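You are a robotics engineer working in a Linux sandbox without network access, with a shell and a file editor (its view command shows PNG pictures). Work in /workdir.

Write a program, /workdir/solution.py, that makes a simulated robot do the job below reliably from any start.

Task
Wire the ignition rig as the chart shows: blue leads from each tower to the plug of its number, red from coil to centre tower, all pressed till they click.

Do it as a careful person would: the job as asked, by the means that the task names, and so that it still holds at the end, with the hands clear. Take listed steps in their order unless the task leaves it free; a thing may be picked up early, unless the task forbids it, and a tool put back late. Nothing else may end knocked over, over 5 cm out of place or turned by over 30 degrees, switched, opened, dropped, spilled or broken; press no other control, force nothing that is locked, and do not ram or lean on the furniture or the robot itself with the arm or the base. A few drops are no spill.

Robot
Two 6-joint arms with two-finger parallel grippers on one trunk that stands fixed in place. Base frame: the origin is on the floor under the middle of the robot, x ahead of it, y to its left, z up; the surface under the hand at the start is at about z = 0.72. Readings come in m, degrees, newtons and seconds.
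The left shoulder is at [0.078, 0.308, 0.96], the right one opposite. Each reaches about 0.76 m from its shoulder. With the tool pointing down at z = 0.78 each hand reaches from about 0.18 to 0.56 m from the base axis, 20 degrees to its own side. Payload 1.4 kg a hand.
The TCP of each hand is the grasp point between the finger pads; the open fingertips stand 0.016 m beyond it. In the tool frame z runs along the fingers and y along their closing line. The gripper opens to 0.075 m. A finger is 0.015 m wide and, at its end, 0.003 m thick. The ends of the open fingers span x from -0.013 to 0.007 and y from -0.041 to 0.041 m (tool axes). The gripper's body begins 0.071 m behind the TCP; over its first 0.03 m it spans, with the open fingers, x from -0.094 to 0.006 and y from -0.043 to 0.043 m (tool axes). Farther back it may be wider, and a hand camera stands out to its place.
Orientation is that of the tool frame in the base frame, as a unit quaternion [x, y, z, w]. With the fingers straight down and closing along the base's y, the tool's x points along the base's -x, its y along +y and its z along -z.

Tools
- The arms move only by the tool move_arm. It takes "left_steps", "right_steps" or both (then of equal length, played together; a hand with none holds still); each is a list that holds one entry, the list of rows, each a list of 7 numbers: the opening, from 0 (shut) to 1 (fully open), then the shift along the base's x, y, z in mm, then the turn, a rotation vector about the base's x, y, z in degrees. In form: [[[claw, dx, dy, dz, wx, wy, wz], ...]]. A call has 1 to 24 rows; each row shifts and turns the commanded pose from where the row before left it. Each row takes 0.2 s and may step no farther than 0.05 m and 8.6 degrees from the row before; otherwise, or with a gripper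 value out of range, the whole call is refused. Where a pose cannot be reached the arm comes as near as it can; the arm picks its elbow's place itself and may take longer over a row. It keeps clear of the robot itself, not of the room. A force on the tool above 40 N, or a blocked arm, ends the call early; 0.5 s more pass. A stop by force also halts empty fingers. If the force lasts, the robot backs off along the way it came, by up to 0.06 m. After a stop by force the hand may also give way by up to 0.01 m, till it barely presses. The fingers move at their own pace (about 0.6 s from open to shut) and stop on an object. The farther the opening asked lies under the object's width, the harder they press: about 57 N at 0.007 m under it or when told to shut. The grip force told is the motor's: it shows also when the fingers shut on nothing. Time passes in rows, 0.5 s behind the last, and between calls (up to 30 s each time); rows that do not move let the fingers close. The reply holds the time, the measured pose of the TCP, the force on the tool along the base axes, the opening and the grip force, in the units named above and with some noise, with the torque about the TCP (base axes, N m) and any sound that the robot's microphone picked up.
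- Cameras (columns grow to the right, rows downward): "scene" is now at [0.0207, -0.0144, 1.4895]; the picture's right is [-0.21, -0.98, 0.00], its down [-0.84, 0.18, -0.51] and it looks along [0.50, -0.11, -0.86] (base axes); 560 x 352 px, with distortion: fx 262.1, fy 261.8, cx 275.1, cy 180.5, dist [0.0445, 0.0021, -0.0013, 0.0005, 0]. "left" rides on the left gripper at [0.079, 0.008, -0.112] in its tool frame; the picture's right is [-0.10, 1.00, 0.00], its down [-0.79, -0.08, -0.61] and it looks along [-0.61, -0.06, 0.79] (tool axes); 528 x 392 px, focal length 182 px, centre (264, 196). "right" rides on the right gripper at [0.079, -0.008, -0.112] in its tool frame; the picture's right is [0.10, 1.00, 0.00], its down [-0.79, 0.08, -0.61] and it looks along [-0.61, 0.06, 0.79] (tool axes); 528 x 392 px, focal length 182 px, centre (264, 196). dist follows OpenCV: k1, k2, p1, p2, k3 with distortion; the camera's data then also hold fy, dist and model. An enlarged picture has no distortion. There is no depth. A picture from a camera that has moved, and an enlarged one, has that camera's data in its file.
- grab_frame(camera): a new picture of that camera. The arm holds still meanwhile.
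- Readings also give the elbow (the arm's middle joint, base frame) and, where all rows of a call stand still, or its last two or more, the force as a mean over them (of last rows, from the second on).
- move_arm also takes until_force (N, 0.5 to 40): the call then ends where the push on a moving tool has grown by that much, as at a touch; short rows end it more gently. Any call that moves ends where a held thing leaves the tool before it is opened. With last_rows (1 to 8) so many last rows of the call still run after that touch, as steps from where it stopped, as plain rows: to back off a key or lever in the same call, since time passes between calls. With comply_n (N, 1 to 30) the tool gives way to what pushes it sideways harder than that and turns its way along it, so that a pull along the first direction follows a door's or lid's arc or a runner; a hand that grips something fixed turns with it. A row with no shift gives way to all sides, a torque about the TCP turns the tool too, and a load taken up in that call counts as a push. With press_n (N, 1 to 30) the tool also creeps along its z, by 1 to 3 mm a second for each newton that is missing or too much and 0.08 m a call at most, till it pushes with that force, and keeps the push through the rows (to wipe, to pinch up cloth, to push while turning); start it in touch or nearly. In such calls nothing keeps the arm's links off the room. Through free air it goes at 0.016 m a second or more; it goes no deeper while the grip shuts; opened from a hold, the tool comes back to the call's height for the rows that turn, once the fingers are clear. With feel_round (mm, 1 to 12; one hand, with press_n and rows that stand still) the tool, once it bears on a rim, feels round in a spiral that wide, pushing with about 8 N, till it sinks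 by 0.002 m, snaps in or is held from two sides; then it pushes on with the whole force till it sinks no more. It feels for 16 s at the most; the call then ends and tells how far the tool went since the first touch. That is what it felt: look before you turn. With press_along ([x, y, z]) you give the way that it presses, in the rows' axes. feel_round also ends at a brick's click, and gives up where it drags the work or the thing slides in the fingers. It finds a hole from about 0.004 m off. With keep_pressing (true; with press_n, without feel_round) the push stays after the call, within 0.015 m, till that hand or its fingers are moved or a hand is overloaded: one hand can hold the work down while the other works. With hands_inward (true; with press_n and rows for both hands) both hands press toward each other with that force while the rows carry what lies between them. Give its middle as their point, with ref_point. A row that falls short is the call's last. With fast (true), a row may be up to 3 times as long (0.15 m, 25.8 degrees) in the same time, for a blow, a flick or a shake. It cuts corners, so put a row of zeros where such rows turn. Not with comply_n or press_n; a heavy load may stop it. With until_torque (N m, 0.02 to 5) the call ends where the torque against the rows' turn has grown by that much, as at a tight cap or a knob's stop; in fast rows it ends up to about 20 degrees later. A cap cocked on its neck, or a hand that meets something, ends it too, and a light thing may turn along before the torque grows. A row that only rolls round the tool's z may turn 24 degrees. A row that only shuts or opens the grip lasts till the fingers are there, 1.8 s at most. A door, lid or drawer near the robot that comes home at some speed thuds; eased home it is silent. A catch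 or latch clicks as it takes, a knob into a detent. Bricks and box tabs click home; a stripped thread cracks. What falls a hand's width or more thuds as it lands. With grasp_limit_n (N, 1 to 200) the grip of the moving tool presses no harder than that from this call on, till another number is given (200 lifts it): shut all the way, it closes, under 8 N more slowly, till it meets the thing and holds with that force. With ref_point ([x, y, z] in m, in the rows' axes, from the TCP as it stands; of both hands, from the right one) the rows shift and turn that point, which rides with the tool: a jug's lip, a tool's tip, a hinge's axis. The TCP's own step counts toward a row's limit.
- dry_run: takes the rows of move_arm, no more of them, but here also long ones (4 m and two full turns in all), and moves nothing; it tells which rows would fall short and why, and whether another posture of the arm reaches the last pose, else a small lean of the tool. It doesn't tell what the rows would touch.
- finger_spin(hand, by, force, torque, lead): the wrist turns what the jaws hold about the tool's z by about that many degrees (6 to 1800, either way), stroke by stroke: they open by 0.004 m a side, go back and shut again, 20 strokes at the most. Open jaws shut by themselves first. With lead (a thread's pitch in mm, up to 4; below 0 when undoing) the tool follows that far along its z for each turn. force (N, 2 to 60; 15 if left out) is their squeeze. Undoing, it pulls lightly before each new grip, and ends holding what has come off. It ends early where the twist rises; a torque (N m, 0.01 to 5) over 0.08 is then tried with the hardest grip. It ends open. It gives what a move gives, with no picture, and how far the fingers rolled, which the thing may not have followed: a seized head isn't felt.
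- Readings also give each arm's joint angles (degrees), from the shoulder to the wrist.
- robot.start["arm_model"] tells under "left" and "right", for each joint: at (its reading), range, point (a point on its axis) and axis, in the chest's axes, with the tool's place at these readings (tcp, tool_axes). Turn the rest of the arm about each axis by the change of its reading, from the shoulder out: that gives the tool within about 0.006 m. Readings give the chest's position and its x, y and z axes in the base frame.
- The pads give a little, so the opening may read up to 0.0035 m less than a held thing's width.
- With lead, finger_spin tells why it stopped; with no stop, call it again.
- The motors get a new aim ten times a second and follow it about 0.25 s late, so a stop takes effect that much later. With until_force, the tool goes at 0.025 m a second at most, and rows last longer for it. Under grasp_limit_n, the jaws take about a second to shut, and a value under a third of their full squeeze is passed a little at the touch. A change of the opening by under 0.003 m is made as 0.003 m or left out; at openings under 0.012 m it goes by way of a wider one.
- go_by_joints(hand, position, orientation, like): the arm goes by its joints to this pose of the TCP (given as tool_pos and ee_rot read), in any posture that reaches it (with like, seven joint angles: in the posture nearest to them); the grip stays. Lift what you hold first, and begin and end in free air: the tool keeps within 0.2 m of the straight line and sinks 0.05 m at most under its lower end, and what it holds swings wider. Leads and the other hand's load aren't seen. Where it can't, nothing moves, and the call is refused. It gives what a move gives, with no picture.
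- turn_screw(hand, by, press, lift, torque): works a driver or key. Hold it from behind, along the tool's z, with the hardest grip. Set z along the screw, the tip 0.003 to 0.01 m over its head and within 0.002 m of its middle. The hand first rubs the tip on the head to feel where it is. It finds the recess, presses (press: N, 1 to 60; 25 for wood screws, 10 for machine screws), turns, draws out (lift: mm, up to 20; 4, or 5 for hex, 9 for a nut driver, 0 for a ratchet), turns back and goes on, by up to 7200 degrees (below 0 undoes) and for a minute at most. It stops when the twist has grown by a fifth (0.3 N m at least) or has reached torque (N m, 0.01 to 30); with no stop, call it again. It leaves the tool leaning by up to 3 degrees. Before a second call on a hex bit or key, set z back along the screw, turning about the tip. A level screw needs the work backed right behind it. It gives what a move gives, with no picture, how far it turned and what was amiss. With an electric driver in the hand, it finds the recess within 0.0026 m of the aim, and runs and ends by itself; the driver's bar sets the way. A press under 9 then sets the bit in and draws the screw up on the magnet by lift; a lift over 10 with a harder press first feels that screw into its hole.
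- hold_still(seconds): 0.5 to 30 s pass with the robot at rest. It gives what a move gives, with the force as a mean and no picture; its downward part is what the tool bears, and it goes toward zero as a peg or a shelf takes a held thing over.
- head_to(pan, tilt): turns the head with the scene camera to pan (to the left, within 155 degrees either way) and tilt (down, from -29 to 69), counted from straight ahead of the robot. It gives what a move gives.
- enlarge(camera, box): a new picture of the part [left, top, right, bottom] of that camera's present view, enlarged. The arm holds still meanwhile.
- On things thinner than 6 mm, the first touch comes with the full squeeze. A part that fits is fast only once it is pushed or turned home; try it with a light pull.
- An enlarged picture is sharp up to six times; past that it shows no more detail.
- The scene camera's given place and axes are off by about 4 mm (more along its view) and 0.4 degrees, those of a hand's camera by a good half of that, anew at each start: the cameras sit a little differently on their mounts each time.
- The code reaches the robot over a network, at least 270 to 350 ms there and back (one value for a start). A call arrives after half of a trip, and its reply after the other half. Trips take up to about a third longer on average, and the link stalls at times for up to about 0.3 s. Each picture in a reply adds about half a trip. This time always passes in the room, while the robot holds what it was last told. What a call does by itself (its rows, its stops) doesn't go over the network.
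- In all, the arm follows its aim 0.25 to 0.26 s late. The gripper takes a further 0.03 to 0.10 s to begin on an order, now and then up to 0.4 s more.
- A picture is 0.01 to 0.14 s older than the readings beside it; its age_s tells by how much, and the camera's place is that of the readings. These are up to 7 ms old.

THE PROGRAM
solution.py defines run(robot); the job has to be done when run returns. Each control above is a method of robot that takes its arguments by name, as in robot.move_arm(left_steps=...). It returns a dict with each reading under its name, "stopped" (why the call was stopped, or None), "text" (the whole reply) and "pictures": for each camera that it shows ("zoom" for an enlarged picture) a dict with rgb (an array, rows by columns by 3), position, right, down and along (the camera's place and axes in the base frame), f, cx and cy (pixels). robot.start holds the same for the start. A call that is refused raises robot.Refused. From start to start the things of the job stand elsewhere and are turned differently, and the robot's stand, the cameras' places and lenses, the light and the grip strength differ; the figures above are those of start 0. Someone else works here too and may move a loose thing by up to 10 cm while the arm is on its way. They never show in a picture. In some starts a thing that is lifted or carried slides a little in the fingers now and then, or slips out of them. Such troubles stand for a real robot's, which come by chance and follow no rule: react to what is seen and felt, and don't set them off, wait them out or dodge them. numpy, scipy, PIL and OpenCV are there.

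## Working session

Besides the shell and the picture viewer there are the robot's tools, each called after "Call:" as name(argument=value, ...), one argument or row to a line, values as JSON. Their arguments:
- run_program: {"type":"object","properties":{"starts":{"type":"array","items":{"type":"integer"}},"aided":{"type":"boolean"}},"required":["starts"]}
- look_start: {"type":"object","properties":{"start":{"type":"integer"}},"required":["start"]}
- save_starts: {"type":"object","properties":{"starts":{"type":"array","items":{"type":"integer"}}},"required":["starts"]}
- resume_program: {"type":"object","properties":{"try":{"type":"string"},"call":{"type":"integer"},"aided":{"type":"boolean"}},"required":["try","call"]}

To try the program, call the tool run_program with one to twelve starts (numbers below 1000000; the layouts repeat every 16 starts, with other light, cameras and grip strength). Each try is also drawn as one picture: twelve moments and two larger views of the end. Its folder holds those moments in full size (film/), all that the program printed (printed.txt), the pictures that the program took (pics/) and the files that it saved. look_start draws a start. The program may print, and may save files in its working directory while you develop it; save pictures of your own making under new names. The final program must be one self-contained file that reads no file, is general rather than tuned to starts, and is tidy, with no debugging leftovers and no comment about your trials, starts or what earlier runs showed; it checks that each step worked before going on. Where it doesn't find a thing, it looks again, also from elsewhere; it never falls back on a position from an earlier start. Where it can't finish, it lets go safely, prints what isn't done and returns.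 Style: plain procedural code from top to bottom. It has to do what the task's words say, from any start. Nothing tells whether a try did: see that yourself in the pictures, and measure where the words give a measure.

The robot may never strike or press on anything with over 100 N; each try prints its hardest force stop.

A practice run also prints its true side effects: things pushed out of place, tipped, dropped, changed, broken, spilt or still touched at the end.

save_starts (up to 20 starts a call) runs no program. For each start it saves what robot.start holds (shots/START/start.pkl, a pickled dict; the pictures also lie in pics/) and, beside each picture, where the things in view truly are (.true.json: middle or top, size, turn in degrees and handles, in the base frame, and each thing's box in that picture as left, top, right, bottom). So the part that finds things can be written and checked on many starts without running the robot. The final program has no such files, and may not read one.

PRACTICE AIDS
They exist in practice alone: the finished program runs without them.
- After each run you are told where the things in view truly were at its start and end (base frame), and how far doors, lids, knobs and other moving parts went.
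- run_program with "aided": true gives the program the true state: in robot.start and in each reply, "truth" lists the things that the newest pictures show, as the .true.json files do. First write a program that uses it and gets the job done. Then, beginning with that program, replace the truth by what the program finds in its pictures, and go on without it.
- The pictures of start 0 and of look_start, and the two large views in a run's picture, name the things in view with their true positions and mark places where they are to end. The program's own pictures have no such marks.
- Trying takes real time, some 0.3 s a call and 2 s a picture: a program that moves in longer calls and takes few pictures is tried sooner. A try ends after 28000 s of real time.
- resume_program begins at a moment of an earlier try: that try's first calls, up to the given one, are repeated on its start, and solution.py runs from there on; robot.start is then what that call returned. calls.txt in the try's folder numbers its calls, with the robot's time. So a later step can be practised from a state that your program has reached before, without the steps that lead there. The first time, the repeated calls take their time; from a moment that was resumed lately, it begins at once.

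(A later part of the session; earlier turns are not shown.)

```bash
cd /workdir && cat src/p4_see.py src/p5_trace.py
```

```text
# ---------------------------------------------------------------- seeing boots
# A boot's frame has its origin in the middle of the barrel, z along the pin and the tail toward -x.

PIN_TIP = np.array([0.0, 0.0, 0.028])
PIN_MIDDLE = np.array([0.0, 0.0, 0.02])
TAIL_END = np.array([-0.023, 0.0, -0.0045])
BOOT_TOP = np.array([0.0, 0.0, -0.012])
BARREL_BASE = 0.012
PITCH = 0.00025  # of the grid on which a socket's top is searched
BODY, BRASS, CABLE = range(3)


def rings(axis, through, profile):
    """Points on circles about a line along a coordinate axis; the profile lists station and radius."""
    a = np.linspace(0, 2 * np.pi, 24, endpoint=False)
    points = [np.roll(np.c_[0 * a + station, r * np.cos(a), r * np.sin(a)], axis, 1) for station, r in profile]
    return np.vstack(points) + through


# Each part: its colour, its surface, and how many points mark its outline.
BOOT_PARTS = (
    (BODY, rings(2, 0, [(-0.012, 0.007), (-0.009, 0.0085), (0.0105, 0.0085), (0.012, 0.008)]), 40),
    (BODY, rings(0, TAIL_END * UP, [(0.0, 0.0062), (-0.008, 0.006), (-0.023, 0.0044)]), 28),
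    (BRASS, rings(2, 0, [(0.012, 0.0028), (0.0265, 0.0028), (0.028, 0.0018)]), 36),
    (CABLE, rings(0, TAIL_END * UP, [(-0.023, 0.0029), (-0.029, 0.0029)]), 16))
OUTLINE_COLOUR = np.concatenate([[colour] * count for colour, _, count in BOOT_PARTS])


def spread_directions(count):
    k = np.arange(count) + 0.5
    z = 1 - 2 * k / count
    return heading(2.399963 * k) * np.sqrt(1 - z * z)[:, None] + z[:, None] * UP


def colours(view):
    """How blue, how red, how brassy and how dark each pixel is."""
    if not hasattr(view, "colours"):
        r, g, b = np.moveaxis(np.log(cv2.GaussianBlur(view.rgb.astype(np.float32), (0, 0), 0.7) + 6), -1, 0)
        view.colours = {
            "blue": np.clip((b - r - 0.3) / 0.5, 0, 1) * np.clip((b - g - 0.12) / 0.12, 0, 1),
            "red": np.clip((r - g - 0.25) / 0.55, 0, 1) * np.clip((b - g + 0.2 * (r - g) + 0.04) / 0.08, 0, 1),
            "brass": np.clip((g - b - 0.2) / 0.35, 0, 1) * np.clip((0.55 * (g - b) - (r - g) + 0.04) / 0.08, 0, 1),
            "dark": np.clip((5.2 - np.maximum(np.maximum(r, g), b)) / 0.7, 0, 3)}
    return view.colours


def boot_outline(sight):
    """Points on a boot's outline as seen along sight, their outward normals, and which of them show."""
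    across = frame(sight, np.roll(sight, 1) * [1, -2, 3] + 0.01, np.zeros(3))[:3, :2]
    canvas = np.full((160, 160), -1, np.int16)
    points, normals = [], []
    for k in sorted(range(4), key=lambda k: -[0, 0, sight[2], -sight[0]][k]):
        hull = cv2.convexHull((BOOT_PARTS[k][1] @ across * 2000 + 80).astype(np.float32))
        cv2.fillConvexPoly(canvas, (hull * 16).astype(np.int32), BOOT_PARTS[k][0], shift=4)
    for _, surface, count in BOOT_PARTS:
        loop = surface[cv2.convexHull((surface @ across * 2000).astype(np.float32), returnPoints=False)[:, 0]]
        loop = np.vstack([loop, loop[:1]])
        gone = np.r_[0, np.cumsum(norm(np.diff(loop @ across, axis=0)))]
        at = (np.arange(count) + 0.5) / count * gone[-1]
        points.append(np.stack([np.interp(at, gone, c) for c in loop.T], -1))
        normals.append(unit(np.cross(np.diff(loop, axis=0)[np.searchsorted(gone, at) - 1], sight)))
    points, normals = np.vstack(points), np.vstack(normals)
    within, beyond = (canvas[tuple(np.rint((points + d * normals) @ across * 2000 + 80).astype(int).T[::-1])]
                      for d in (-0.0008, 0.0008))
    cut_end = (points[:, 0] < -0.0285)
    return points, normals, (within == OUTLINE_COLOUR) & (beyond != OUTLINE_COLOUR) & ~cut_end


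SIGHTS = spread_directions(400)
OUTLINES = [np.array(part) for part in zip(*map(boot_outline, SIGHTS))]


def outline_match(view, colour, poses, outline, reach):
    """For each pose and outline point, how clearly the picture changes colour there (at most 1)."""
    maps = colours(view)
    layers = np.dstack([maps["dark" if colour == "blue" else "red"], maps["brass"], maps[colour]])
    points, normals, shown = outline
    local = (inverse(view.T) @ poses).astype(np.float32)
    values = []
    for d in (-min(reach, 0.002), reach):
        p = (points + d * normals).astype(np.float32) @ np.swapaxes(local[:, :3, :3], 1, 2) + local[:, None, :3, 3]
        pixels = view.centre.astype(np.float32) + view.f * p[..., :2] / np.maximum(p[..., 2:], 0.01)
        values.append(sample(layers, pixels, np.nan)[:, np.arange(len(OUTLINE_COLOUR)), OUTLINE_COLOUR])
    return np.nan_to_num(np.clip(np.minimum(values[0] - values[1], 2 * values[0] - 0.4), -0.3, 1)) * shown


def likely_boots(views, colour, poses, count):
    """The few poses, all unlike each other, that fit the pictures best."""
    score = 0
    for view in views:
        nearest = (dot((unit(poses[:, :3, 3] - view.T[:3, 3]))[:, None], np.swapaxes(poses[:, :3, :3], 1, 2)) @ SIGHTS.T).argmax(1)
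        score = score + outline_match(view, colour, poses, [part[nearest] for part in OUTLINES], 0.003).sum(1)
    found = []
    for _ in range(count):
        found.append(poses[score.argmax()])
        score[norm(carry(poses, TAIL_END) - carry(found[-1], TAIL_END)) < 0.018] = -np.inf
    return found


def fit_boot(views, colour, start, spread, trust=None, pivot=np.zeros(3)):
    """Refine a boot's pose; the first view counts as exact and the others may be off a little.

    Spread is how far to search along and about the boot's own axes through the pivot, and trust how far it may stray.
    Gives the pose and, for each view, the share of the outline that was found and how far off the view is.
    """
    slack = np.repeat([0.0015 if view.camera == views[0].camera else 0.003 for view in views[1:]], 3)
    trust = np.r_[np.full(6, 9.0) if trust is None else trust, slack]
    mean, covariance = np.zeros(len(trust)), np.diag(np.r_[spread, slack] ** 2)
    for reach in np.geomspace(0.003, 0.0006, 14):
        tries = S.random.multivariate_normal(mean, covariance, 260, method="cholesky")
        tries[0] = mean
        poses = start @ pose(rotation(tries[:, 3:6]), tries[:, :3] + pivot) @ pose(np.eye(3), -pivot)
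        score, shares = -0.7 * dot(tries / trust, tries / trust), []
        for k, view in enumerate(views):
            outline = boot_outline(unit(poses[0, :3, 3] - view.T[:3, 3]) @ poses[0, :3, :3])
            moved = shifted(poses, tries[:, 3 + 3 * k:6 + 3 * k] * (k > 0))
            match = outline_match(view, colour, moved, outline, max(reach, 1.3 * depth(view, start[:3, 3]) / view.f)).sum(1)
            score = score + match
            shares.append(match[0] / outline[2].sum())
        best = tries[np.argsort(-score)[:26]]
        covariance = 0.35 * covariance + 0.65 * (best - mean).T @ (best - mean) / len(best)
        mean = best.mean(0)
    return start @ shifted(nudge(mean[:6]), pivot) @ pose(np.eye(3), -pivot), np.array(shares), np.r_[0, 0, 0, mean[6:]].reshape(-1, 3)


def brass_rays(view):
    """Lines of sight to the brassy spots of a picture that have the size of a pin."""
    _, _, stats, centres = cv2.connectedComponentsWithStats((colours(view)["brass"] > 0.4).astype(np.uint8))
    area = stats[1:, cv2.CC_STAT_AREA] / view.scale ** 2
    order = np.argsort(-area)
    return rays(view, centres[1:][order[(area[order] > 5e-6) & (area[order] < 3e-4)][:80]])


def colour_near(views, places, kind, reach):
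    """The share of the pictures that show a colour near each place; a place outside a picture counts half."""
    total = 0.0
    for view in views:
        apart = cv2.distanceTransform((colours(view)[kind] < 0.5).astype(np.uint8), cv2.DIST_L2, 3)
        got = sample(apart, project(view, places), np.nan) * depth(view, places) / view.f
        total = total + np.nan_to_num(np.exp(-(got / reach) ** 4), nan=0.5)
    return total / len(views)


def find_pins(views, colour, region):
    """Places in a region where the pictures agree on a brassy spot near a lead, the likeliest first."""
    eyes, sights = [view.T[:3, 3] for view in views], [brass_rays(view) for view in views]
    places = [np.zeros((0, 3))]
    for i, j in combinations(range(len(views)), 2):
        a, b, span = sights[i][:, None], sights[j], eyes[j] - eyes[i]
        c = dot(a, b)
        on_a = eyes[i] + a * ((dot(a, span) - c * dot(b, span)) / (1.000001 - c * c))[..., None]
        on_b = eyes[j] + b * dot(on_a - eyes[j], b)[..., None]
        places.append(((on_a + on_b) / 2)[(np.abs(c) < 0.96) & (norm(on_a - on_b) < 0.009)])
    places = np.vstack(places)
    places, pins = places[region(places)], []
    score = (colour_near(views, places, "brass", 0.009) + colour_near(views, places, colour, 0.055)
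             + colour_near(views, places, "dark" if colour == "blue" else "red", 0.018))
    while len(places) and score.max() > 1.8:
        group = norm(places - places[score.argmax()]) < 0.012
        pins.append(places[group].mean(0))
        places, score = places[~group], score[~group]
    return pins


def ring_templates(scale):
    """What the edges of a socket's hole, sleeve and top look like from above: by direction, and in all."""
    x, y = np.meshgrid(*[np.arange(-44, 45) * PITCH / scale] * 2)
    r, angle = np.hypot(x, y), np.arctan2(y, x)
    band = sum(weight * np.exp(-((r - radius) / 0.0004) ** 2) / radius for radius, weight in ((0.0039, 1.0), (0.0047, 0.6), (0.00905, 0.8)))
    return [(band * part / band.sum()).astype(np.float32) for part in (np.cos(2 * angle), np.sin(2 * angle), 1.0)]


RING_SCALES = np.linspace(0.944, 1.056, 9)
RINGS = [ring_templates(scale) for scale in RING_SCALES]


def peak(score, within):
    """Weights that average over the places whose score is near the best."""
    weight = np.maximum(score - score.max() + within, 0)
    return weight / weight.sum()


def find_hole(view, guess, reach, boots=()):
    """Where a socket's hole is, with the range taken from its size, and how clearly it shows (at most 0.8) past the boots."""
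    steps = np.arange(-95, 96) * PITCH
    grid = guess + np.stack(np.broadcast_arrays(steps, steps[:, None], 0.0), -1)
    free = 1 - cv2.erode((view.rgb.min(2) > 248).astype(np.uint8), np.ones((7, 7), np.uint8))
    for B in boots:
        for _, surface, _ in BOOT_PARTS:
            cv2.fillConvexPoly(free, cv2.convexHull(project(view, carry(B, surface)).astype(np.int32)), 0)
    pixels = project(view, grid)
    shown = cv2.erode(sample(free.astype(np.float32), pixels), np.ones((5, 5)))
    flat = cv2.GaussianBlur(sample(np.log(view.rgb.astype(np.float32) + 25), pixels), (0, 0), 0.8)
    gx, gy = (cv2.Sobel(flat, -1, *order, scale=0.125) for order in ((1, 0), (0, 1)))
    weight = shown / (dot(gx, gx) + dot(gy, gy) + 0.001)
    images = weight * (dot(gx, gx) - dot(gy, gy)), 2 * weight * dot(gx, gy), shown
    cosine, sine, seen = np.swapaxes([[cv2.filter2D(image, -1, part) for image, part in zip(images, ring)] for ring in RINGS], 0, 1)
    score = (cosine + sine) / (seen + 0.25) * (norm(grid - guess) < reach)
    weight, eye = peak(score, 0.04), view.T[:3, 3]
    return eye + (np.tensordot(weight.sum(0), grid, 2) - eye) / (weight.sum((1, 2)) @ RING_SCALES), score.max()


def centre_pin(view, colour, B):
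    """The shift across the line of sight that lays a boot's pin on its picture, and the share of its outline that is found."""
    sight = unit(carry(B, PIN_TIP) - view.T[:3, 3])
    steps = np.arange(-12, 13) * 0.0002
    shifts = np.stack(np.meshgrid(steps, steps), -1).reshape(-1, 2) @ frame(sight, B[:3, 0], sight)[:3, :2].T
    outline = boot_outline(sight @ B[:3, :3])
    weight = np.where(OUTLINE_COLOUR == BRASS, 1.0, 0.03) * outline[2]
    score = sum(outline_match(view, colour, shifted(B, shifts), outline, reach) for reach in (0.0004, 0.0009)) @ weight / (2 * weight.sum())
    return peak(score - 6000 * dot(shifts, shifts), 0.05) @ shifts, score.max()


def boot_views(hand, B, margin):
    """Close pictures of a boot from a hand's camera and from each other camera that sees it."""
    others = [camera for camera in ("scene", OTHER[hand]) if in_sight(camera, carry(B, PIN_TIP / 2))]
    return [look(camera, carry(B, np.array([PIN_TIP, TAIL_END, -PIN_TIP / 2])), margin) for camera in [hand] + others]


# ---------------------------------------------------------------- seeing cables

CABLE_RADIUS = 0.003
CABLE_LENGTH = 0.3
STEP = 0.006
BENDS = np.array([(0.0, 0.0)] + [(bend, 2 * np.pi * k / count) for bend, count in ((0.11, 6), (0.24, 9), (0.42, 11), (0.65, 12), (0.9, 14))
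                                 for k in range(count)])


def find_chart():
    """Place the chart by the line along which its pale board meets the bench."""
    xs, ys = np.arange(0.17, 0.42, 0.002), np.arange(-0.32, 0.32, 0.004)
    ground = carry(rig_pose(), np.stack(np.broadcast_arrays(xs, ys[:, None], TABLE_Z), -1).reshape(-1, 3))
    view = look("scene", ground[::40], 0.01)
    r, g, b = np.moveaxis(sample(view.rgb.astype(np.float32), project(view, ground)).reshape(len(ys), -1, 3) + 1, -1, 0)
    warmth = r / b / np.median((r / b)[:, :25])
    pale = ((warmth > 1.15) & (warmth < 1.7) & (g > np.median(g[:, :25]))).astype(float)
    edge = ndimage.correlate1d(pale, np.r_[[-1.0] * 5, [0.5] * 10] / 5, 1, origin=-2)
    feet = np.c_[xs[edge.argmax(1)], ys][edge.max(1) > 0.75]
    best = feet[:0]
    for yaw in np.arange(-0.4, 0.4, 0.01):
        ahead = feet @ [np.cos(yaw), np.sin(yaw)]
        for level in ahead[::6]:
            on_line = feet[np.abs(ahead - level) < 0.004]
            if len(on_line) > len(best):
                best = on_line
    if len(best) >= 35:
        slope, x = np.polyfit(best[:, 1], best[:, 0], 1)
        y = (best[0, 1] + best[-1, 1]) / 2
        S.chart = (x + slope * y, y, -np.arctan(slope), max(0.22, 0.44 - (best[-1, 1] - y)))


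def ridge(view, colour):
    """Distance in pixels to the edge of the cable's colour, positive inside it; and where things may hide it."""
    mask = (colours(view)[colour] > 0.5).astype(np.uint8)
    within = cv2.distanceTransform(mask, cv2.DIST_L2, 5)
    distance = cv2.GaussianBlur(np.clip(within - cv2.distanceTransform(1 - mask, cv2.DIST_L2, 5), -60, 60), (0, 0), 0.6)
    widest = view.scale * (0.011 if colour == "blue" else 0.007)
    blob = cv2.distanceTransform((within < widest).astype(np.uint8), cv2.DIST_L2, 5) < widest + 2
    hidden = (colours(view)["dark"] > 1.3) | (colours(view)["red" if colour == "blue" else "blue"] > 0.5)
    return np.dstack([distance, blob | (hidden & (mask == 0))]).astype(np.float32)


def cable_score(views, ridges, points):
    """How well the pictures agree that the points lie on the middle of a cable (at most 1)."""
    total = 0.0
    for view, image in zip(views, ridges):
        got = sample(image, project(view, points), np.nan)
        value = np.clip(got[..., 0] * depth(view, points) / view.f / CABLE_RADIUS + 0.15, -1.3, 1)
        total = total + np.nan_to_num(value * (1 - got[..., 1]) - 0.1 * got[..., 1], nan=-0.1)
    return total / len(views)


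def crest_pixels(image, most):
    """Pixels on the middle of the cables in a picture."""
    distance = image[..., 0] * (1 - image[..., 1])
    pixels = np.argwhere((distance > 0.8) & (distance >= cv2.dilate(distance, np.ones((3, 3))) - 0.2))[:, ::-1]
    return pixels[::len(pixels) // most + 1]


def align_views(views):
    """Shift each picture's camera a little, so that all agree on the cables that the first one shows."""
    heights = TABLE_Z + CABLE_RADIUS + np.arange(0, 0.04, 0.0015)
    ridges = [np.maximum(ridge(view, "blue"), ridge(view, "red")) * np.float32([1, 0]) for view in views]
    points = np.stack([at_height(views[0], crest_pixels(ridges[0], 250), z) for z in heights], 1)
    if len(points) < 20:
        return
    grid = np.array([(x, y, 0) for x in range(-7, 8) for y in range(-7, 8) if x * x + y * y < 55]) * 0.0013
    scores = [cable_score([view], [image], points - grid[:, None, None]).clip(-0.3) for view, image in zip(views[1:], ridges[1:])]
    chosen = np.zeros((len(scores),) + points.shape[:2])
    raised = 0.25 * np.minimum((heights - heights[0]) / 0.006, 1)
    shifts = {}
    for _ in range(3):
        for k in np.argsort([view.slack for view in views[1:]]):
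            fit = (scores[k] + chosen.sum(0) - chosen[k] - raised).max(2).mean(1)
            shifts[k] = (fit - 0.012 * (norm(grid) / views[k + 1].slack) ** 2).argmax()
            chosen[k] = scores[k][shifts[k]]
    for k, index in shifts.items():
        views[k + 1].T = shifted(views[k + 1].T, grid[index])


def follow(views, ridges, start, directions):
    """Follow a cable from a point by a beam search. Gives the points of its middle line."""
    paths = np.tile(start, (len(directions), 1, 1))
    fan = heading(BENDS[:, 1]) * np.sin(BENDS[:, :1]) + np.cos(BENDS[:, :1]) * UP
    aloft = bench_distance(start[None])[0] > 0.04  # there no other cables mislead, so sharp hooks are believed
    bending = 1.3 * BENDS[:, 0] ** 2 / (1 + 2.0 * aloft * BENDS[:, 0] ** 2)
    gains, best, line = np.zeros(len(paths)), 0.0, paths[0]
    for step in range(int(CABLE_LENGTH / STEP) + 1):
        ways = fan @ np.swapaxes(frame(directions, np.roll(directions, 1, 1) * [1, -2, 3] + 0.01, start)[:, :3, :3], 1, 2)
        ahead = paths[:, -1:] + STEP * ways
        gain = gains[:, None] + cable_score(views, ridges, ahead) - 0.25 - bending - 150 * np.maximum(TABLE_Z + 0.001 - ahead[..., 2], 0)
        order = np.argsort(-gain, None)[:900]
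        ahead, ways, gain, parents = ahead.reshape(-1, 3)[order], ways.reshape(-1, 3)[order], gain.ravel()[order], order // len(BENDS)
        if step > 2:
            gain = gain - 250 * np.maximum(0.009 - norm(paths[parents, :-2] - ahead[:, None]).min(1), 0)
        order = np.argsort(-gain)
        cells = np.floor(ahead[order] / 0.0016) @ [1, 1e3, 1e6] + np.floor(ways[order] / 0.35) @ [1e9, 1e10, 1e11]
        kept = order[np.sort(np.unique(cells, return_index=True)[1])[:130]]
        paths, directions, gains = np.concatenate([paths[parents[kept]], ahead[kept, None]], 1), ways[kept], gain[kept]
        if gains[0] > best:
            best, line = gains[0], paths[0]
        if gains[0] < best - 2.0:
            break
    return line.copy()


def explain(views, ridges, line, radius=CABLE_RADIUS + 0.001):
    """Mark a traced cable in the pictures as something that may hide other cables."""
    for view, image in zip(views, ridges):
        known = np.zeros(image.shape[:2], np.uint8)
        for point in denser(line):
            if depth(view, point) > 0.03:
                centre = tuple(int(16 * u) for u in project(view, point).clip(-999, 999))
                cv2.circle(known, centre, int(16 * radius * view.f / depth(view, point)), 1, -1, shift=4)
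        image[..., 1] = np.maximum(image[..., 1], known * (image[..., 0] > -1))


def trace_cables(views, colour, region):
    """The middle lines of the cables of one colour in a region."""
    ridges = [ridge(view, colour) for view in views]
    points = np.vstack([view.T[:3, 3] + rays(view, crest_pixels(image, 300))[:, None] * np.arange(0.12, 1.1, 0.002)[:, None]
                        for view, image in zip(views[:3], ridges)])
    if not len(points):
        return []
    possible = region(points)
    score = np.full(possible.shape, -1.0)
    score[possible] = cable_score(views, ridges, points[possible])
    seeds = points[np.arange(len(points)), score.argmax(1)][score.max(1) > 0.4]
    seeds = seeds[bench_distance(seeds) > np.where(seeds[:, 2] > 0.75, 0.001, -0.003)]
    lines = []
    for _ in range(30):
        score = cable_score(views, ridges, seeds)
        if not len(seeds) or score.max() < 0.4:
            break
        support = np.exp(-(norm(seeds[:, None] - seeds) / 0.03) ** 2) @ (score > 0.4)
        seed = seeds[(score * np.minimum(support, 12)).argmax()]
        line = follow(views, ridges, seed, spread_directions(30))
        for _ in range(2):
            if len(line) > 4:
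                line = follow(views, ridges, line[-1], unit(line[-3:-2] - line[-1]))
        seeds = seeds[norm(seeds - seed) > 0.008]
        if len(line) >= 6 and np.median(bench_distance(line)) > -0.002:
            line[1:-1] = (line[:-2] + 2 * line[1:-1] + line[2:]) / 4
            lines.append(line)
            explain(views, ridges, line)
    return lines


def trace_from_boot(views, ridges, B):
    """The cable that leaves a boot's tail."""
    return follow(views, ridges, carry(B, TAIL_END), SIGHTS[SIGHTS @ B[:3, 0] < -0.8])


def find_boots(views, colour, region):
    """The boots in a region, each with the cable that leaves it. The pictures are shifted to agree on them."""
    turns = (frame(spread_directions(130), np.array([0.3, 0.5, 0.8]), np.zeros(3))[:, None, :3, :3]
             @ turn(2, np.radians(np.arange(0, 360, 20)))).reshape(-1, 3, 3)
    ridges = [ridge(view, colour) for view in views]

    def fitted(start):
        B, shares, shifts = fit_boot(views, colour, start, np.array([0.003] * 3 + [0.2, 0.2, 0.3]))
        moved = [SimpleNamespace(**{**vars(view), "T": shifted(view.T, -shift)}) for view, shift in zip(views, shifts)]
        share = np.sort(shares)[-3:].mean()
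        line = trace_from_boot(moved, ridges, B) if share > 0.35 else []
        return SimpleNamespace(pose=B, line=line, share=share, shifts=shifts * (shares > 0.4)[:, None],
                               merit=share + 0.15 * min(len(line) / 10, 1))

    boots = []
    for pin in find_pins(views, colour, region)[:8]:
        if any(norm(carry(boot.pose, PIN_MIDDLE) - pin) < 0.015 for boot in boots):
            continue
        fits = [fitted(start) for start in likely_boots(views, colour, pose(turns, pin - turns @ PIN_MIDDLE), 2)]
        boot = max(fits, key=lambda fit: fit.merit)
        if boot.share > 0.33 and boot.merit < 0.85:
            fits += [fitted(boot.pose @ pose(turn(2, roll), np.zeros(3))) for roll in np.radians([60, 120, 180, 240, 300])]
            boot = max(fits, key=lambda fit: fit.merit)
        say('   boot %.2f %d' % (boot.share, len(boot.line)))
        if boot.share > 0.45 and len(boot.line) > 5:
            boots = [other for other in boots if other.merit > boot.merit or not same_boot(boot, other)]
            if not any(same_boot(boot, other) for other in boots):
                boots.append(boot)
                for view, shift in zip(views, boot.shifts):
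                    view.T = shifted(view.T, -shift / len(boots))
    return boots


def same_boot(a, b):
    """Whether two finds are one boot: they lie in one place, or near each other with the same cable leaving them."""
    apart = norm(a.pose[:3, 3] - b.pose[:3, 3])
    shared = np.median(norm(a.line[4:14, None] - denser(b.line[:24])).min(1))
    return apart < 0.012 or (apart < 0.04 and shared < 0.005)


def denser(line):
    at = np.arange(0, len(line) - 0.9, 0.25)
    return np.stack([np.interp(at, np.arange(len(line)), c) for c in line.T], -1)


def survey(hand, centre, half):
    """Pictures of a patch of the bench from the scene camera and from several places of a hand's camera."""
    corners = centre + np.array([[x, y, z] for x in (-1, 1) for y in (-1, 1) for z in (0, 1)]) * np.r_[half, 0.04]
    views = [look("scene", corners, 0.01)]
    register(views[0], 0.01, 6)
    options = viewing_poses(hand, centre, 0.27, 0.36)
    eyes = unit((forward(hand, options) @ mount(hand))[:, :3, 3] - centre)
    visited = [unit(views[0].T[:3, 3] - centre)]
    for _ in range(7):
        if len(views) == 5 or not len(options):
            break
        novelty = np.min([norm(eyes - eye) for eye in visited], 0).clip(max=0.6)
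        k = (novelty + 0.6 * eyes[:, 2] - 0.1 * norm(options - joints(hand))).argmax()
        visited.append(eyes[k])
        if travel({hand: options[k]}):
            views.append(look(hand, corners, 0.0))
            register(views[-1], 0.035, 5)
    align_views(views)
    return views
```

```bash
cd /workdir && cat src/p6_pick.py src/p7_plan.py
```

```text
# ---------------------------------------------------------------- picking a lead up by its cable

PICK_OPENING = 0.018
FINGERTIPS = np.array([[x, y * (PICK_OPENING / 2 + 0.001), 0.016] for x in (-0.007, 0.005) for y in (-1, 1)])


def backed(T, distance):
    """The tool's pose drawn back along its fingers."""
    return shifted(T, -np.asarray(distance)[..., None] * T[..., :3, 2])


def holds_cable(hand):
    return 0.0025 < opening(hand) < 0.0075


def pinch_poses(line):
    """Ways to pinch a cable, as tool poses, their places on the line and their costs."""
    k, sign, tilt, lean = (a.ravel() for a in np.meshgrid(
        np.arange(2, len(line) - 2), (1, -1), np.radians([-20, 0, 15, 30, 42]), np.radians([-36, -18, 0, 18, 36])))
    along = unit(line[k + 2] - line[k - 2])
    T = frame(-UP, sign[:, None] * along, line[k]) @ pose(turn(0, lean) @ turn(1, -tilt), np.zeros(3))
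    T = T @ pose(np.eye(3), [0.001, 0, -0.007])
    sunk = np.maximum(-0.0035 - bench_distance(carry(T, FINGERTIPS)).min(-1), 0) / -T[:, 2, 2]
    from_end = STEP * np.minimum(k, len(line) - 1 - k)
    beside = bench_distance(carry(backed(T, sunk), FINGERTIPS * [1, 1.1, 1]) + 0.008 * UP).min(-1)
    cost = (0.6 * tilt ** 2 + 2.2 * lean ** 2 + 3 * along[:, 2] ** 2 + 60 * sunk + 200 * np.maximum(0.11 - from_end, 0) ** 2
            + 500 * np.maximum(0.004 - beside, 0) + 2 * (beside < 0))
    good = (sunk < 0.0085) & (np.abs(along[:, 2]) < 0.75)
    return backed(T, sunk)[good], k[good], cost[good]


def best_pinch(line, others, region):
    """The cheapest way to pinch a cable within a region without meeting the others: its cost, the hand and the pose."""
    T, k, cost = pinch_poses(line)
    cost = cost + 99 * ~region(line[k])
    ends = np.vstack([boot_places(other) for other in [line] + others])
    cost = cost + 60 * np.maximum(0.04 - norm(line[k, None] - ends).min(1), 0)
    points = np.vstack([line] + others)
    local = carry(inverse(T), points)
    near = box_distance(np.abs(local[..., 0] + 0.002) - 0.008, np.abs(local[..., 1]) - PICK_OPENING / 2 - 0.003, local[..., 2] - 0.016)
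    near[:, :len(line)][np.abs(np.arange(len(line)) - k[:, None]) < 8] = 1
    cost = cost + 250 * np.maximum(0.012 - near.min(1), 0)
    cost = cost + 1.5 * sum(norm(line[k] - place) < 0.025 for place in S.missed)
    best = (np.inf, None, None)
    for hand in SIDE:
        q, above = joints_for(hand, T), joints_for(hand, backed(T, 0.055))
        room = np.minimum(np.minimum(joint_room(hand, q), joint_room(hand, above)), q[:, 2] - 0.4)
        index = np.flatnonzero(room > 0.05)
        total = cost[index] + 2 * np.maximum(0.25 - room[index], 0)
        index, total = index[np.argsort(total)[:400]], np.sort(total)[:400]
        if len(index):
            gaps = room_gaps(hand, q[index], PICK_OPENING)
            body, fingers = gaps[:, 2 * len(FINGER_BALLS):].min(1), gaps[:, :2 * len(FINGER_BALLS)].min(1)
            shanks = gaps[:, :2 * len(FINGER_BALLS)][:, np.tile(FINGER_BALLS[:, 2] < 0, 2)].min(1)
            total = (total + 60 * np.maximum(0.025 - body, 0) + 400 * np.maximum(0.005 - shanks, 0)
                     + 99 * ((body < 0.008) | (fingers < -0.006)))
            total = total + 40 * np.maximum(0.015 - strand_gap(hand, q[index], PICK_OPENING), 0)
            if total.min() < best[0]:
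                best = (total.min(), hand, T[index[total.argmin()]])
    return best


def boot_places(line):
    """About where the boots lie that a traced cable ends in."""
    return np.array([line[end] + 0.02 * unit(line[end] - line[near]) for end, near in ((0, 2), (-1, -3))])


def times_covered(line, others):
    """How many other cables lie across a lead; those under it, which its pins may rake up, count less."""
    count = 0.0
    for other in others:
        apart, to_boots = denser(other)[:, None] - line, denser(other)[:, None] - boot_places(line)
        crossing = norm(apart[..., :2]) < 0.005
        count += max(0.3 + 0.7 * (apart[crossing][:, 2].max() > 0.003) if crossing.any() else 0,
                     0.8 * ((norm(to_boots[..., :2]) < 0.022) & (to_boots[..., 2] > 0.002)).any())
    return count


def on_rig(points):
    """From 0 to 1, how likely it is that plugged cables will come to lie over the points."""
    x, y, _ = np.moveaxis(to_rig(points), -1, 0)
    return np.clip(1 - box_distance(np.abs(x - 0.02) - 0.14, np.abs(y) - 0.14, -1.0) / 0.04, 0, 1)


def is_plugged(line):
    tails = [carry(B, TAIL_END) for B in S.plugged.values()]
    if any(norm(line - tail).min() < 0.015 for tail in tails):
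        return True
    return len(S.strands) > 0 and np.mean(cKDTree(S.strands).query(line)[0] < 0.006) > 0.5


def lift_by_cable(hand, T, lines, colour):
    """Pinch the cable at the tool's pose T, after a close look at where it lies now, and lift it."""
    S.claw[hand] = PICK_OPENING
    if not travel({hand: joints_for(hand, backed(T, 0.055))}):
        return False
    glide({hand: backed(T, 0.035)})
    settle(hand, backed(T, 0.035), tolerance=0.002)
    points = np.vstack(lines)
    points = points[norm(points - T[:3, 3]) < 0.04]
    view = look(hand, points, 0.02)
    steps = np.arange(-0.01, 0.0101, 0.001)
    shifts = (steps[:, None, None] * T[:3, 1] + steps[::2, None] * T[:3, 0]).reshape(-1, 3)
    score = cable_score([view], [ridge(view, colour)], points + shifts[:, None]).clip(-0.2).mean(1)
    k = (score - 2000 * dot(shifts, shifts)).argmax()
    if score[k] < 0.3:
        return False
    T = shifted(T, shifts[k] * [1, 1, 0])
    settle(hand, backed(T, 0.02), tolerance=0.0015)
    glide({hand: T}, 0.04, until_force=20)
    set_grip(hand, 0.0)
    if holds_cable(hand):
        glide({hand: shifted(T, 0.03 * UP)}, 0.04)
    if holds_cable(hand):
        return True
    S.missed.append(T[:3, 3])
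    set_grip(hand, PICK_OPENING)
    glide({hand: backed(T, 0.055)})
    return False


def pick_from(centre, half, colour):
    """Pick the lead that is easiest to get from a patch of the bench. Gives the hand that holds it, or None."""
    looker = min(SIDE, key=lambda hand: norm(centre[:2] - [0.06, 0.3 * SIDE[hand]]))
    views = survey(looker, centre, half)

    def in_patch(points):
        return (np.abs(points[..., :2] - centre[:2]) < half + 0.03).all(-1) & (points[..., 2] > TABLE_Z) & (points[..., 2] < 0.9)

    found = {kind: trace_cables(views, kind, in_patch) for kind in ("blue", "red")}
    options = []
    for line in found[colour]:
        if len(line) > (10 if colour == "blue" else 22) and not is_plugged(line):
            others = [other for other in found["blue"] + found["red"] if other is not line]
            cost, hand, T = best_pinch(line, others, in_patch)
            cost += 1.5 * times_covered(line, others) + 8 * max(0.27 - STEP * len(line), 0) - 2.5 * on_rig(line).max()
            options.append((cost, len(options), hand, T))
    keep('pick', views, found, options)
    say('options', [round(o[0], 1) for o in options])
    if not options or min(options)[0] > 50:
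        return None
    _, _, hand, T = min(options)
    rest(OTHER[hand])
    return hand if lift_by_cable(hand, T, found[colour], colour) else None


# ---------------------------------------------------------------- planning how the boots go in
# A grip is the tool's pose in the frame of the boot whose tail it holds.

GRIP_POINT = np.array([-0.0165, 0.0, -0.0045])
RELEASE_OPENING = 0.02
STIFFNESS = np.array([300.0, 300.0, 300.0, 11.0, 10.0, 9.0])  # of the joints, N m per radian
HEADINGS = np.radians(np.arange(-180, 180, 10))
LEANS, TILTS = (a.ravel() for a in np.meshgrid(np.radians(np.r_[-160:-60:20, -60:61:10, 80:181:20]), np.radians([-15, 0, 10, 20, 30])))
REGRIP_COST = 6.0
GRIPS = (pose(turn(0, LEANS) @ turn(1, -TILTS), GRIP_POINT - np.outer(0.003 * np.abs(TILTS) + 0.0017 * np.abs(np.sin(LEANS)), [1, 0, 0]))
         @ pose(np.eye(3), [0.001, 0.0, -0.006]))


def seated(name, angle):
    """Pose of a boot that is home in a socket, with its tail heading that way."""
    return frame(-UP, -heading(np.asarray(angle, float)), socket_place(name) + BARREL_BASE * UP)


def yielding(hand, q, point):
    """How far the joints must be aimed beyond q for each newton that a point of the tool is to push along x, y and z."""
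    T = forward(hand, q[..., None, :] + 1e-4 * np.eye(7, 6))
    places = dot(T[..., :3, :3], point[..., None, None, :]) + T[..., :3, 3]
    return (places[..., :6, :] - places[..., 6:, :]) / 1e-4 / STIFFNESS[:, None]


def pressing_costs(hand, T, point, width):
    """How awkward it is for a hand to press down with a point of its tool at the poses T."""
    q, point = joints_for(hand, T), np.broadcast_to(point, T.shape[:-2] + (3,))
    room = np.minimum(joint_room(hand, q), joint_room(hand, joints_for(hand, shifted(T, 0.04 * UP))))
    room = np.minimum(np.minimum(room, joint_room(hand, q - 25 * yielding(hand, q, point)[..., 2]) + 0.05), np.nan_to_num(q[..., 2]) - 0.38)
    good, cost = room > 0.06, np.full(room.shape, 99.0)
    if good.any():
        gaps = room_gaps(hand, q[good], width)
        body, fingers = gaps[:, 2 * len(FINGER_BALLS):].min(1), gaps[:, :2 * len(FINGER_BALLS)].min(1)
        strut = unit(point[good] + TCP_FROM_WRIST + [0, 0, 0.04])
        cost[good] = (12 * np.maximum(0.3 - room[good], 0) ** 2 + 12 * np.maximum(1.05 - q[good][:, 2], 0) ** 2
                      + 2.5 * (1 + dot(T[good][:, 2, :3], strut))
                      + 100 * np.maximum(0.025 - body, 0) + 250 * np.maximum(0.004 - fingers, 0)
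                      + 99 * ((body < 0.006) | (fingers < -0.002))
                      + 25 * np.maximum(0.008 - strand_gap(hand, q[good], width), 0))
    return cost


def seating_costs(hand, name, grips):
    """For each grip and heading of the tail, how awkward it is for the hand to put a boot into a socket."""
    boots = seated(name, HEADINGS)
    tail_gap = bench_distance(carry(boots, TAIL_END - np.outer([0, 0.012, 0.025], [1, 0, 0]))).min(1)
    slant = np.arccos(unit(PIN_TIP - (grips @ mount(hand))[:, :3, 3])[:, 2:])  # seen from straight above, the boot hides its pin
    return (pressing_costs(hand, boots @ grips[:, None], carry(inverse(grips), PIN_TIP)[:, None], RELEASE_OPENING)
            + 100 * np.maximum(0.014 - tail_gap, 0) + 99 * (tail_gap < 0.006)
            + 80 * np.maximum(0.6 - slant, 0) ** 2 + 15 * np.maximum(slant - 0.95, 0) ** 2)


def loop_shapes(names):
    """For each pair of tail headings, the curve that a lead's cable would roughly take, seen from above."""
    ways = heading(HEADINGS)[:, :2]
    a, b = (socket_place(name)[:2] - TAIL_END[0] * ways for name in names)
    t = np.linspace(0, 1, 25)[:, None]
    chord = (1 - t) ** 2 * (1 + 2 * t) * a[:, None, None] + t ** 2 * (3 - 2 * t) * b[:, None]
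    bulge = t * (1 - t) ** 2 * ways[:, None, None] + t ** 2 * (1 - t) * ways[:, None]
    size = np.full(chord.shape[:2] + (1, 1), 0.3)
    for _ in range(8):
        length = norm(np.diff(chord + size * bulge, axis=2)).sum(2)
        size = np.clip(size + 1.5 * (0.87 * CABLE_LENGTH - length)[..., None, None], 0.05, 1.2)
    return chord + size * bulge


def loop_costs(names):
    """For each pair of tail headings, how sharply the cable bends and how near it comes to free sockets."""
    curves = loop_shapes(names)
    steps = np.diff(curves, axis=2)
    bends = np.arccos(np.clip(dot(unit(steps[:, :, 1:]), unit(steps[:, :, :-1])), -1, 1))
    cost = 0.004 * np.minimum(bends ** 2 / np.maximum(norm(steps[:, :, 1:]), 0.008), 150).sum(2)
    for name in SOCKETS:
        if name not in S.plugged:
            part = {names[0]: slice(8, None), names[1]: slice(-8)}.get(name, slice(None))
            nearest = norm(curves[:, :, part] - socket_place(name)[:2]).min(2)
            cost = cost + (0.8 if name in ("coil", "centre tower") else 2.0) * np.exp(-(nearest / 0.028) ** 2)
    return cost


def make_plan(names, colour):
    """Costs of all the ways to put in one lead, for both ways to share its sockets out between the hands."""
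    plan = SimpleNamespace(names=names, colour=colour, shares=[dict(zip(SIDE, pair)) for pair in (names, names[::-1])])
    leftward = socket_place(names[1])[1] - socket_place(names[0])[1]
    loop = loop_costs(names)
    plan.loop = np.array([loop + 10 * max(leftward, 0), loop.T + 10 * max(-leftward, 0)])
    plan.seating = {hand: np.array([seating_costs(hand, share[hand], GRIPS) for share in plan.shares]) for hand in SIDE}
    plan.failed = {name: np.zeros(len(HEADINGS)) for name in names}
    return plan


def off_heading(angle):
    """How far each of the headings is from an angle."""
    return np.abs((HEADINGS - angle + np.pi) % (2 * np.pi) - np.pi)


def tail_heading(B):
    return np.arctan2(-B[1, 0], -B[0, 0])


def hand_costs(plan, hand):
    """For each share and heading of the tail, the cost of a hand's part: with the grip that it has, and with a new one."""
    costs = np.full((2, 2, len(HEADINGS)), 99.0)
    for k, share in enumerate(plan.shares):
        name = share[hand]
        if name in S.plugged:
            costs[0, k] *= (off_heading(tail_heading(S.plugged[name])) > 0.09) | (hand in S.held)
            continue
        if hand in S.held:
            costs[0, k] = plan.failed[name] + seating_costs(hand, name, inverse(S.held[hand])[None])[0]
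        again = REGRIP_COST * (hand in S.held) * (3 if any(name in S.plugged for name in plan.names) else 1)
        costs[1, k] = 0.5 * plan.failed[name] + plan.seating[hand][k].min(0) + again
    return costs


def heading_costs(plan):
    """Cost for each share and each pair of tail headings (left, right)."""
    return plan.loop + hand_costs(plan, "left").min(0)[:, :, None] + hand_costs(plan, "right").min(0)[:, None]


def best_seating(plan):
    """The cheapest way to go on: its cost, and for each hand the socket, the tail's heading and whether it must grip anew."""
    cost = heading_costs(plan)
    k, *ways = index = np.unravel_index(cost.argmin(), cost.shape)
    return SimpleNamespace(cost=cost.min(), index=index, sockets=plan.shares[k], angles=dict(zip(SIDE, HEADINGS[ways])),
                           anew=[hand for hand, way in zip(SIDE, ways) if hand in S.held and hand_costs(plan, hand)[:, k, way].argmin()])


def grip_costs(plan, hand):
    """For each of the grips that a free hand may take, how much more than the best one it costs to go on with."""
    others = heading_costs(plan).min(2 if hand == "left" else 1) - plan.seating[hand].min(1)
    cost = (plan.seating[hand] + others[:, None]).min((0, 2)).reshape(len(set(TILTS)), -1)
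    cost = np.minimum(cost - cost.min(), REGRIP_COST)
    cost = (0.5 * cost + 0.5 * ndimage.uniform_filter(cost, 3, mode="nearest")).ravel() + 2 * (TILTS - 0.2) ** 2
    return cost - cost.min()
```

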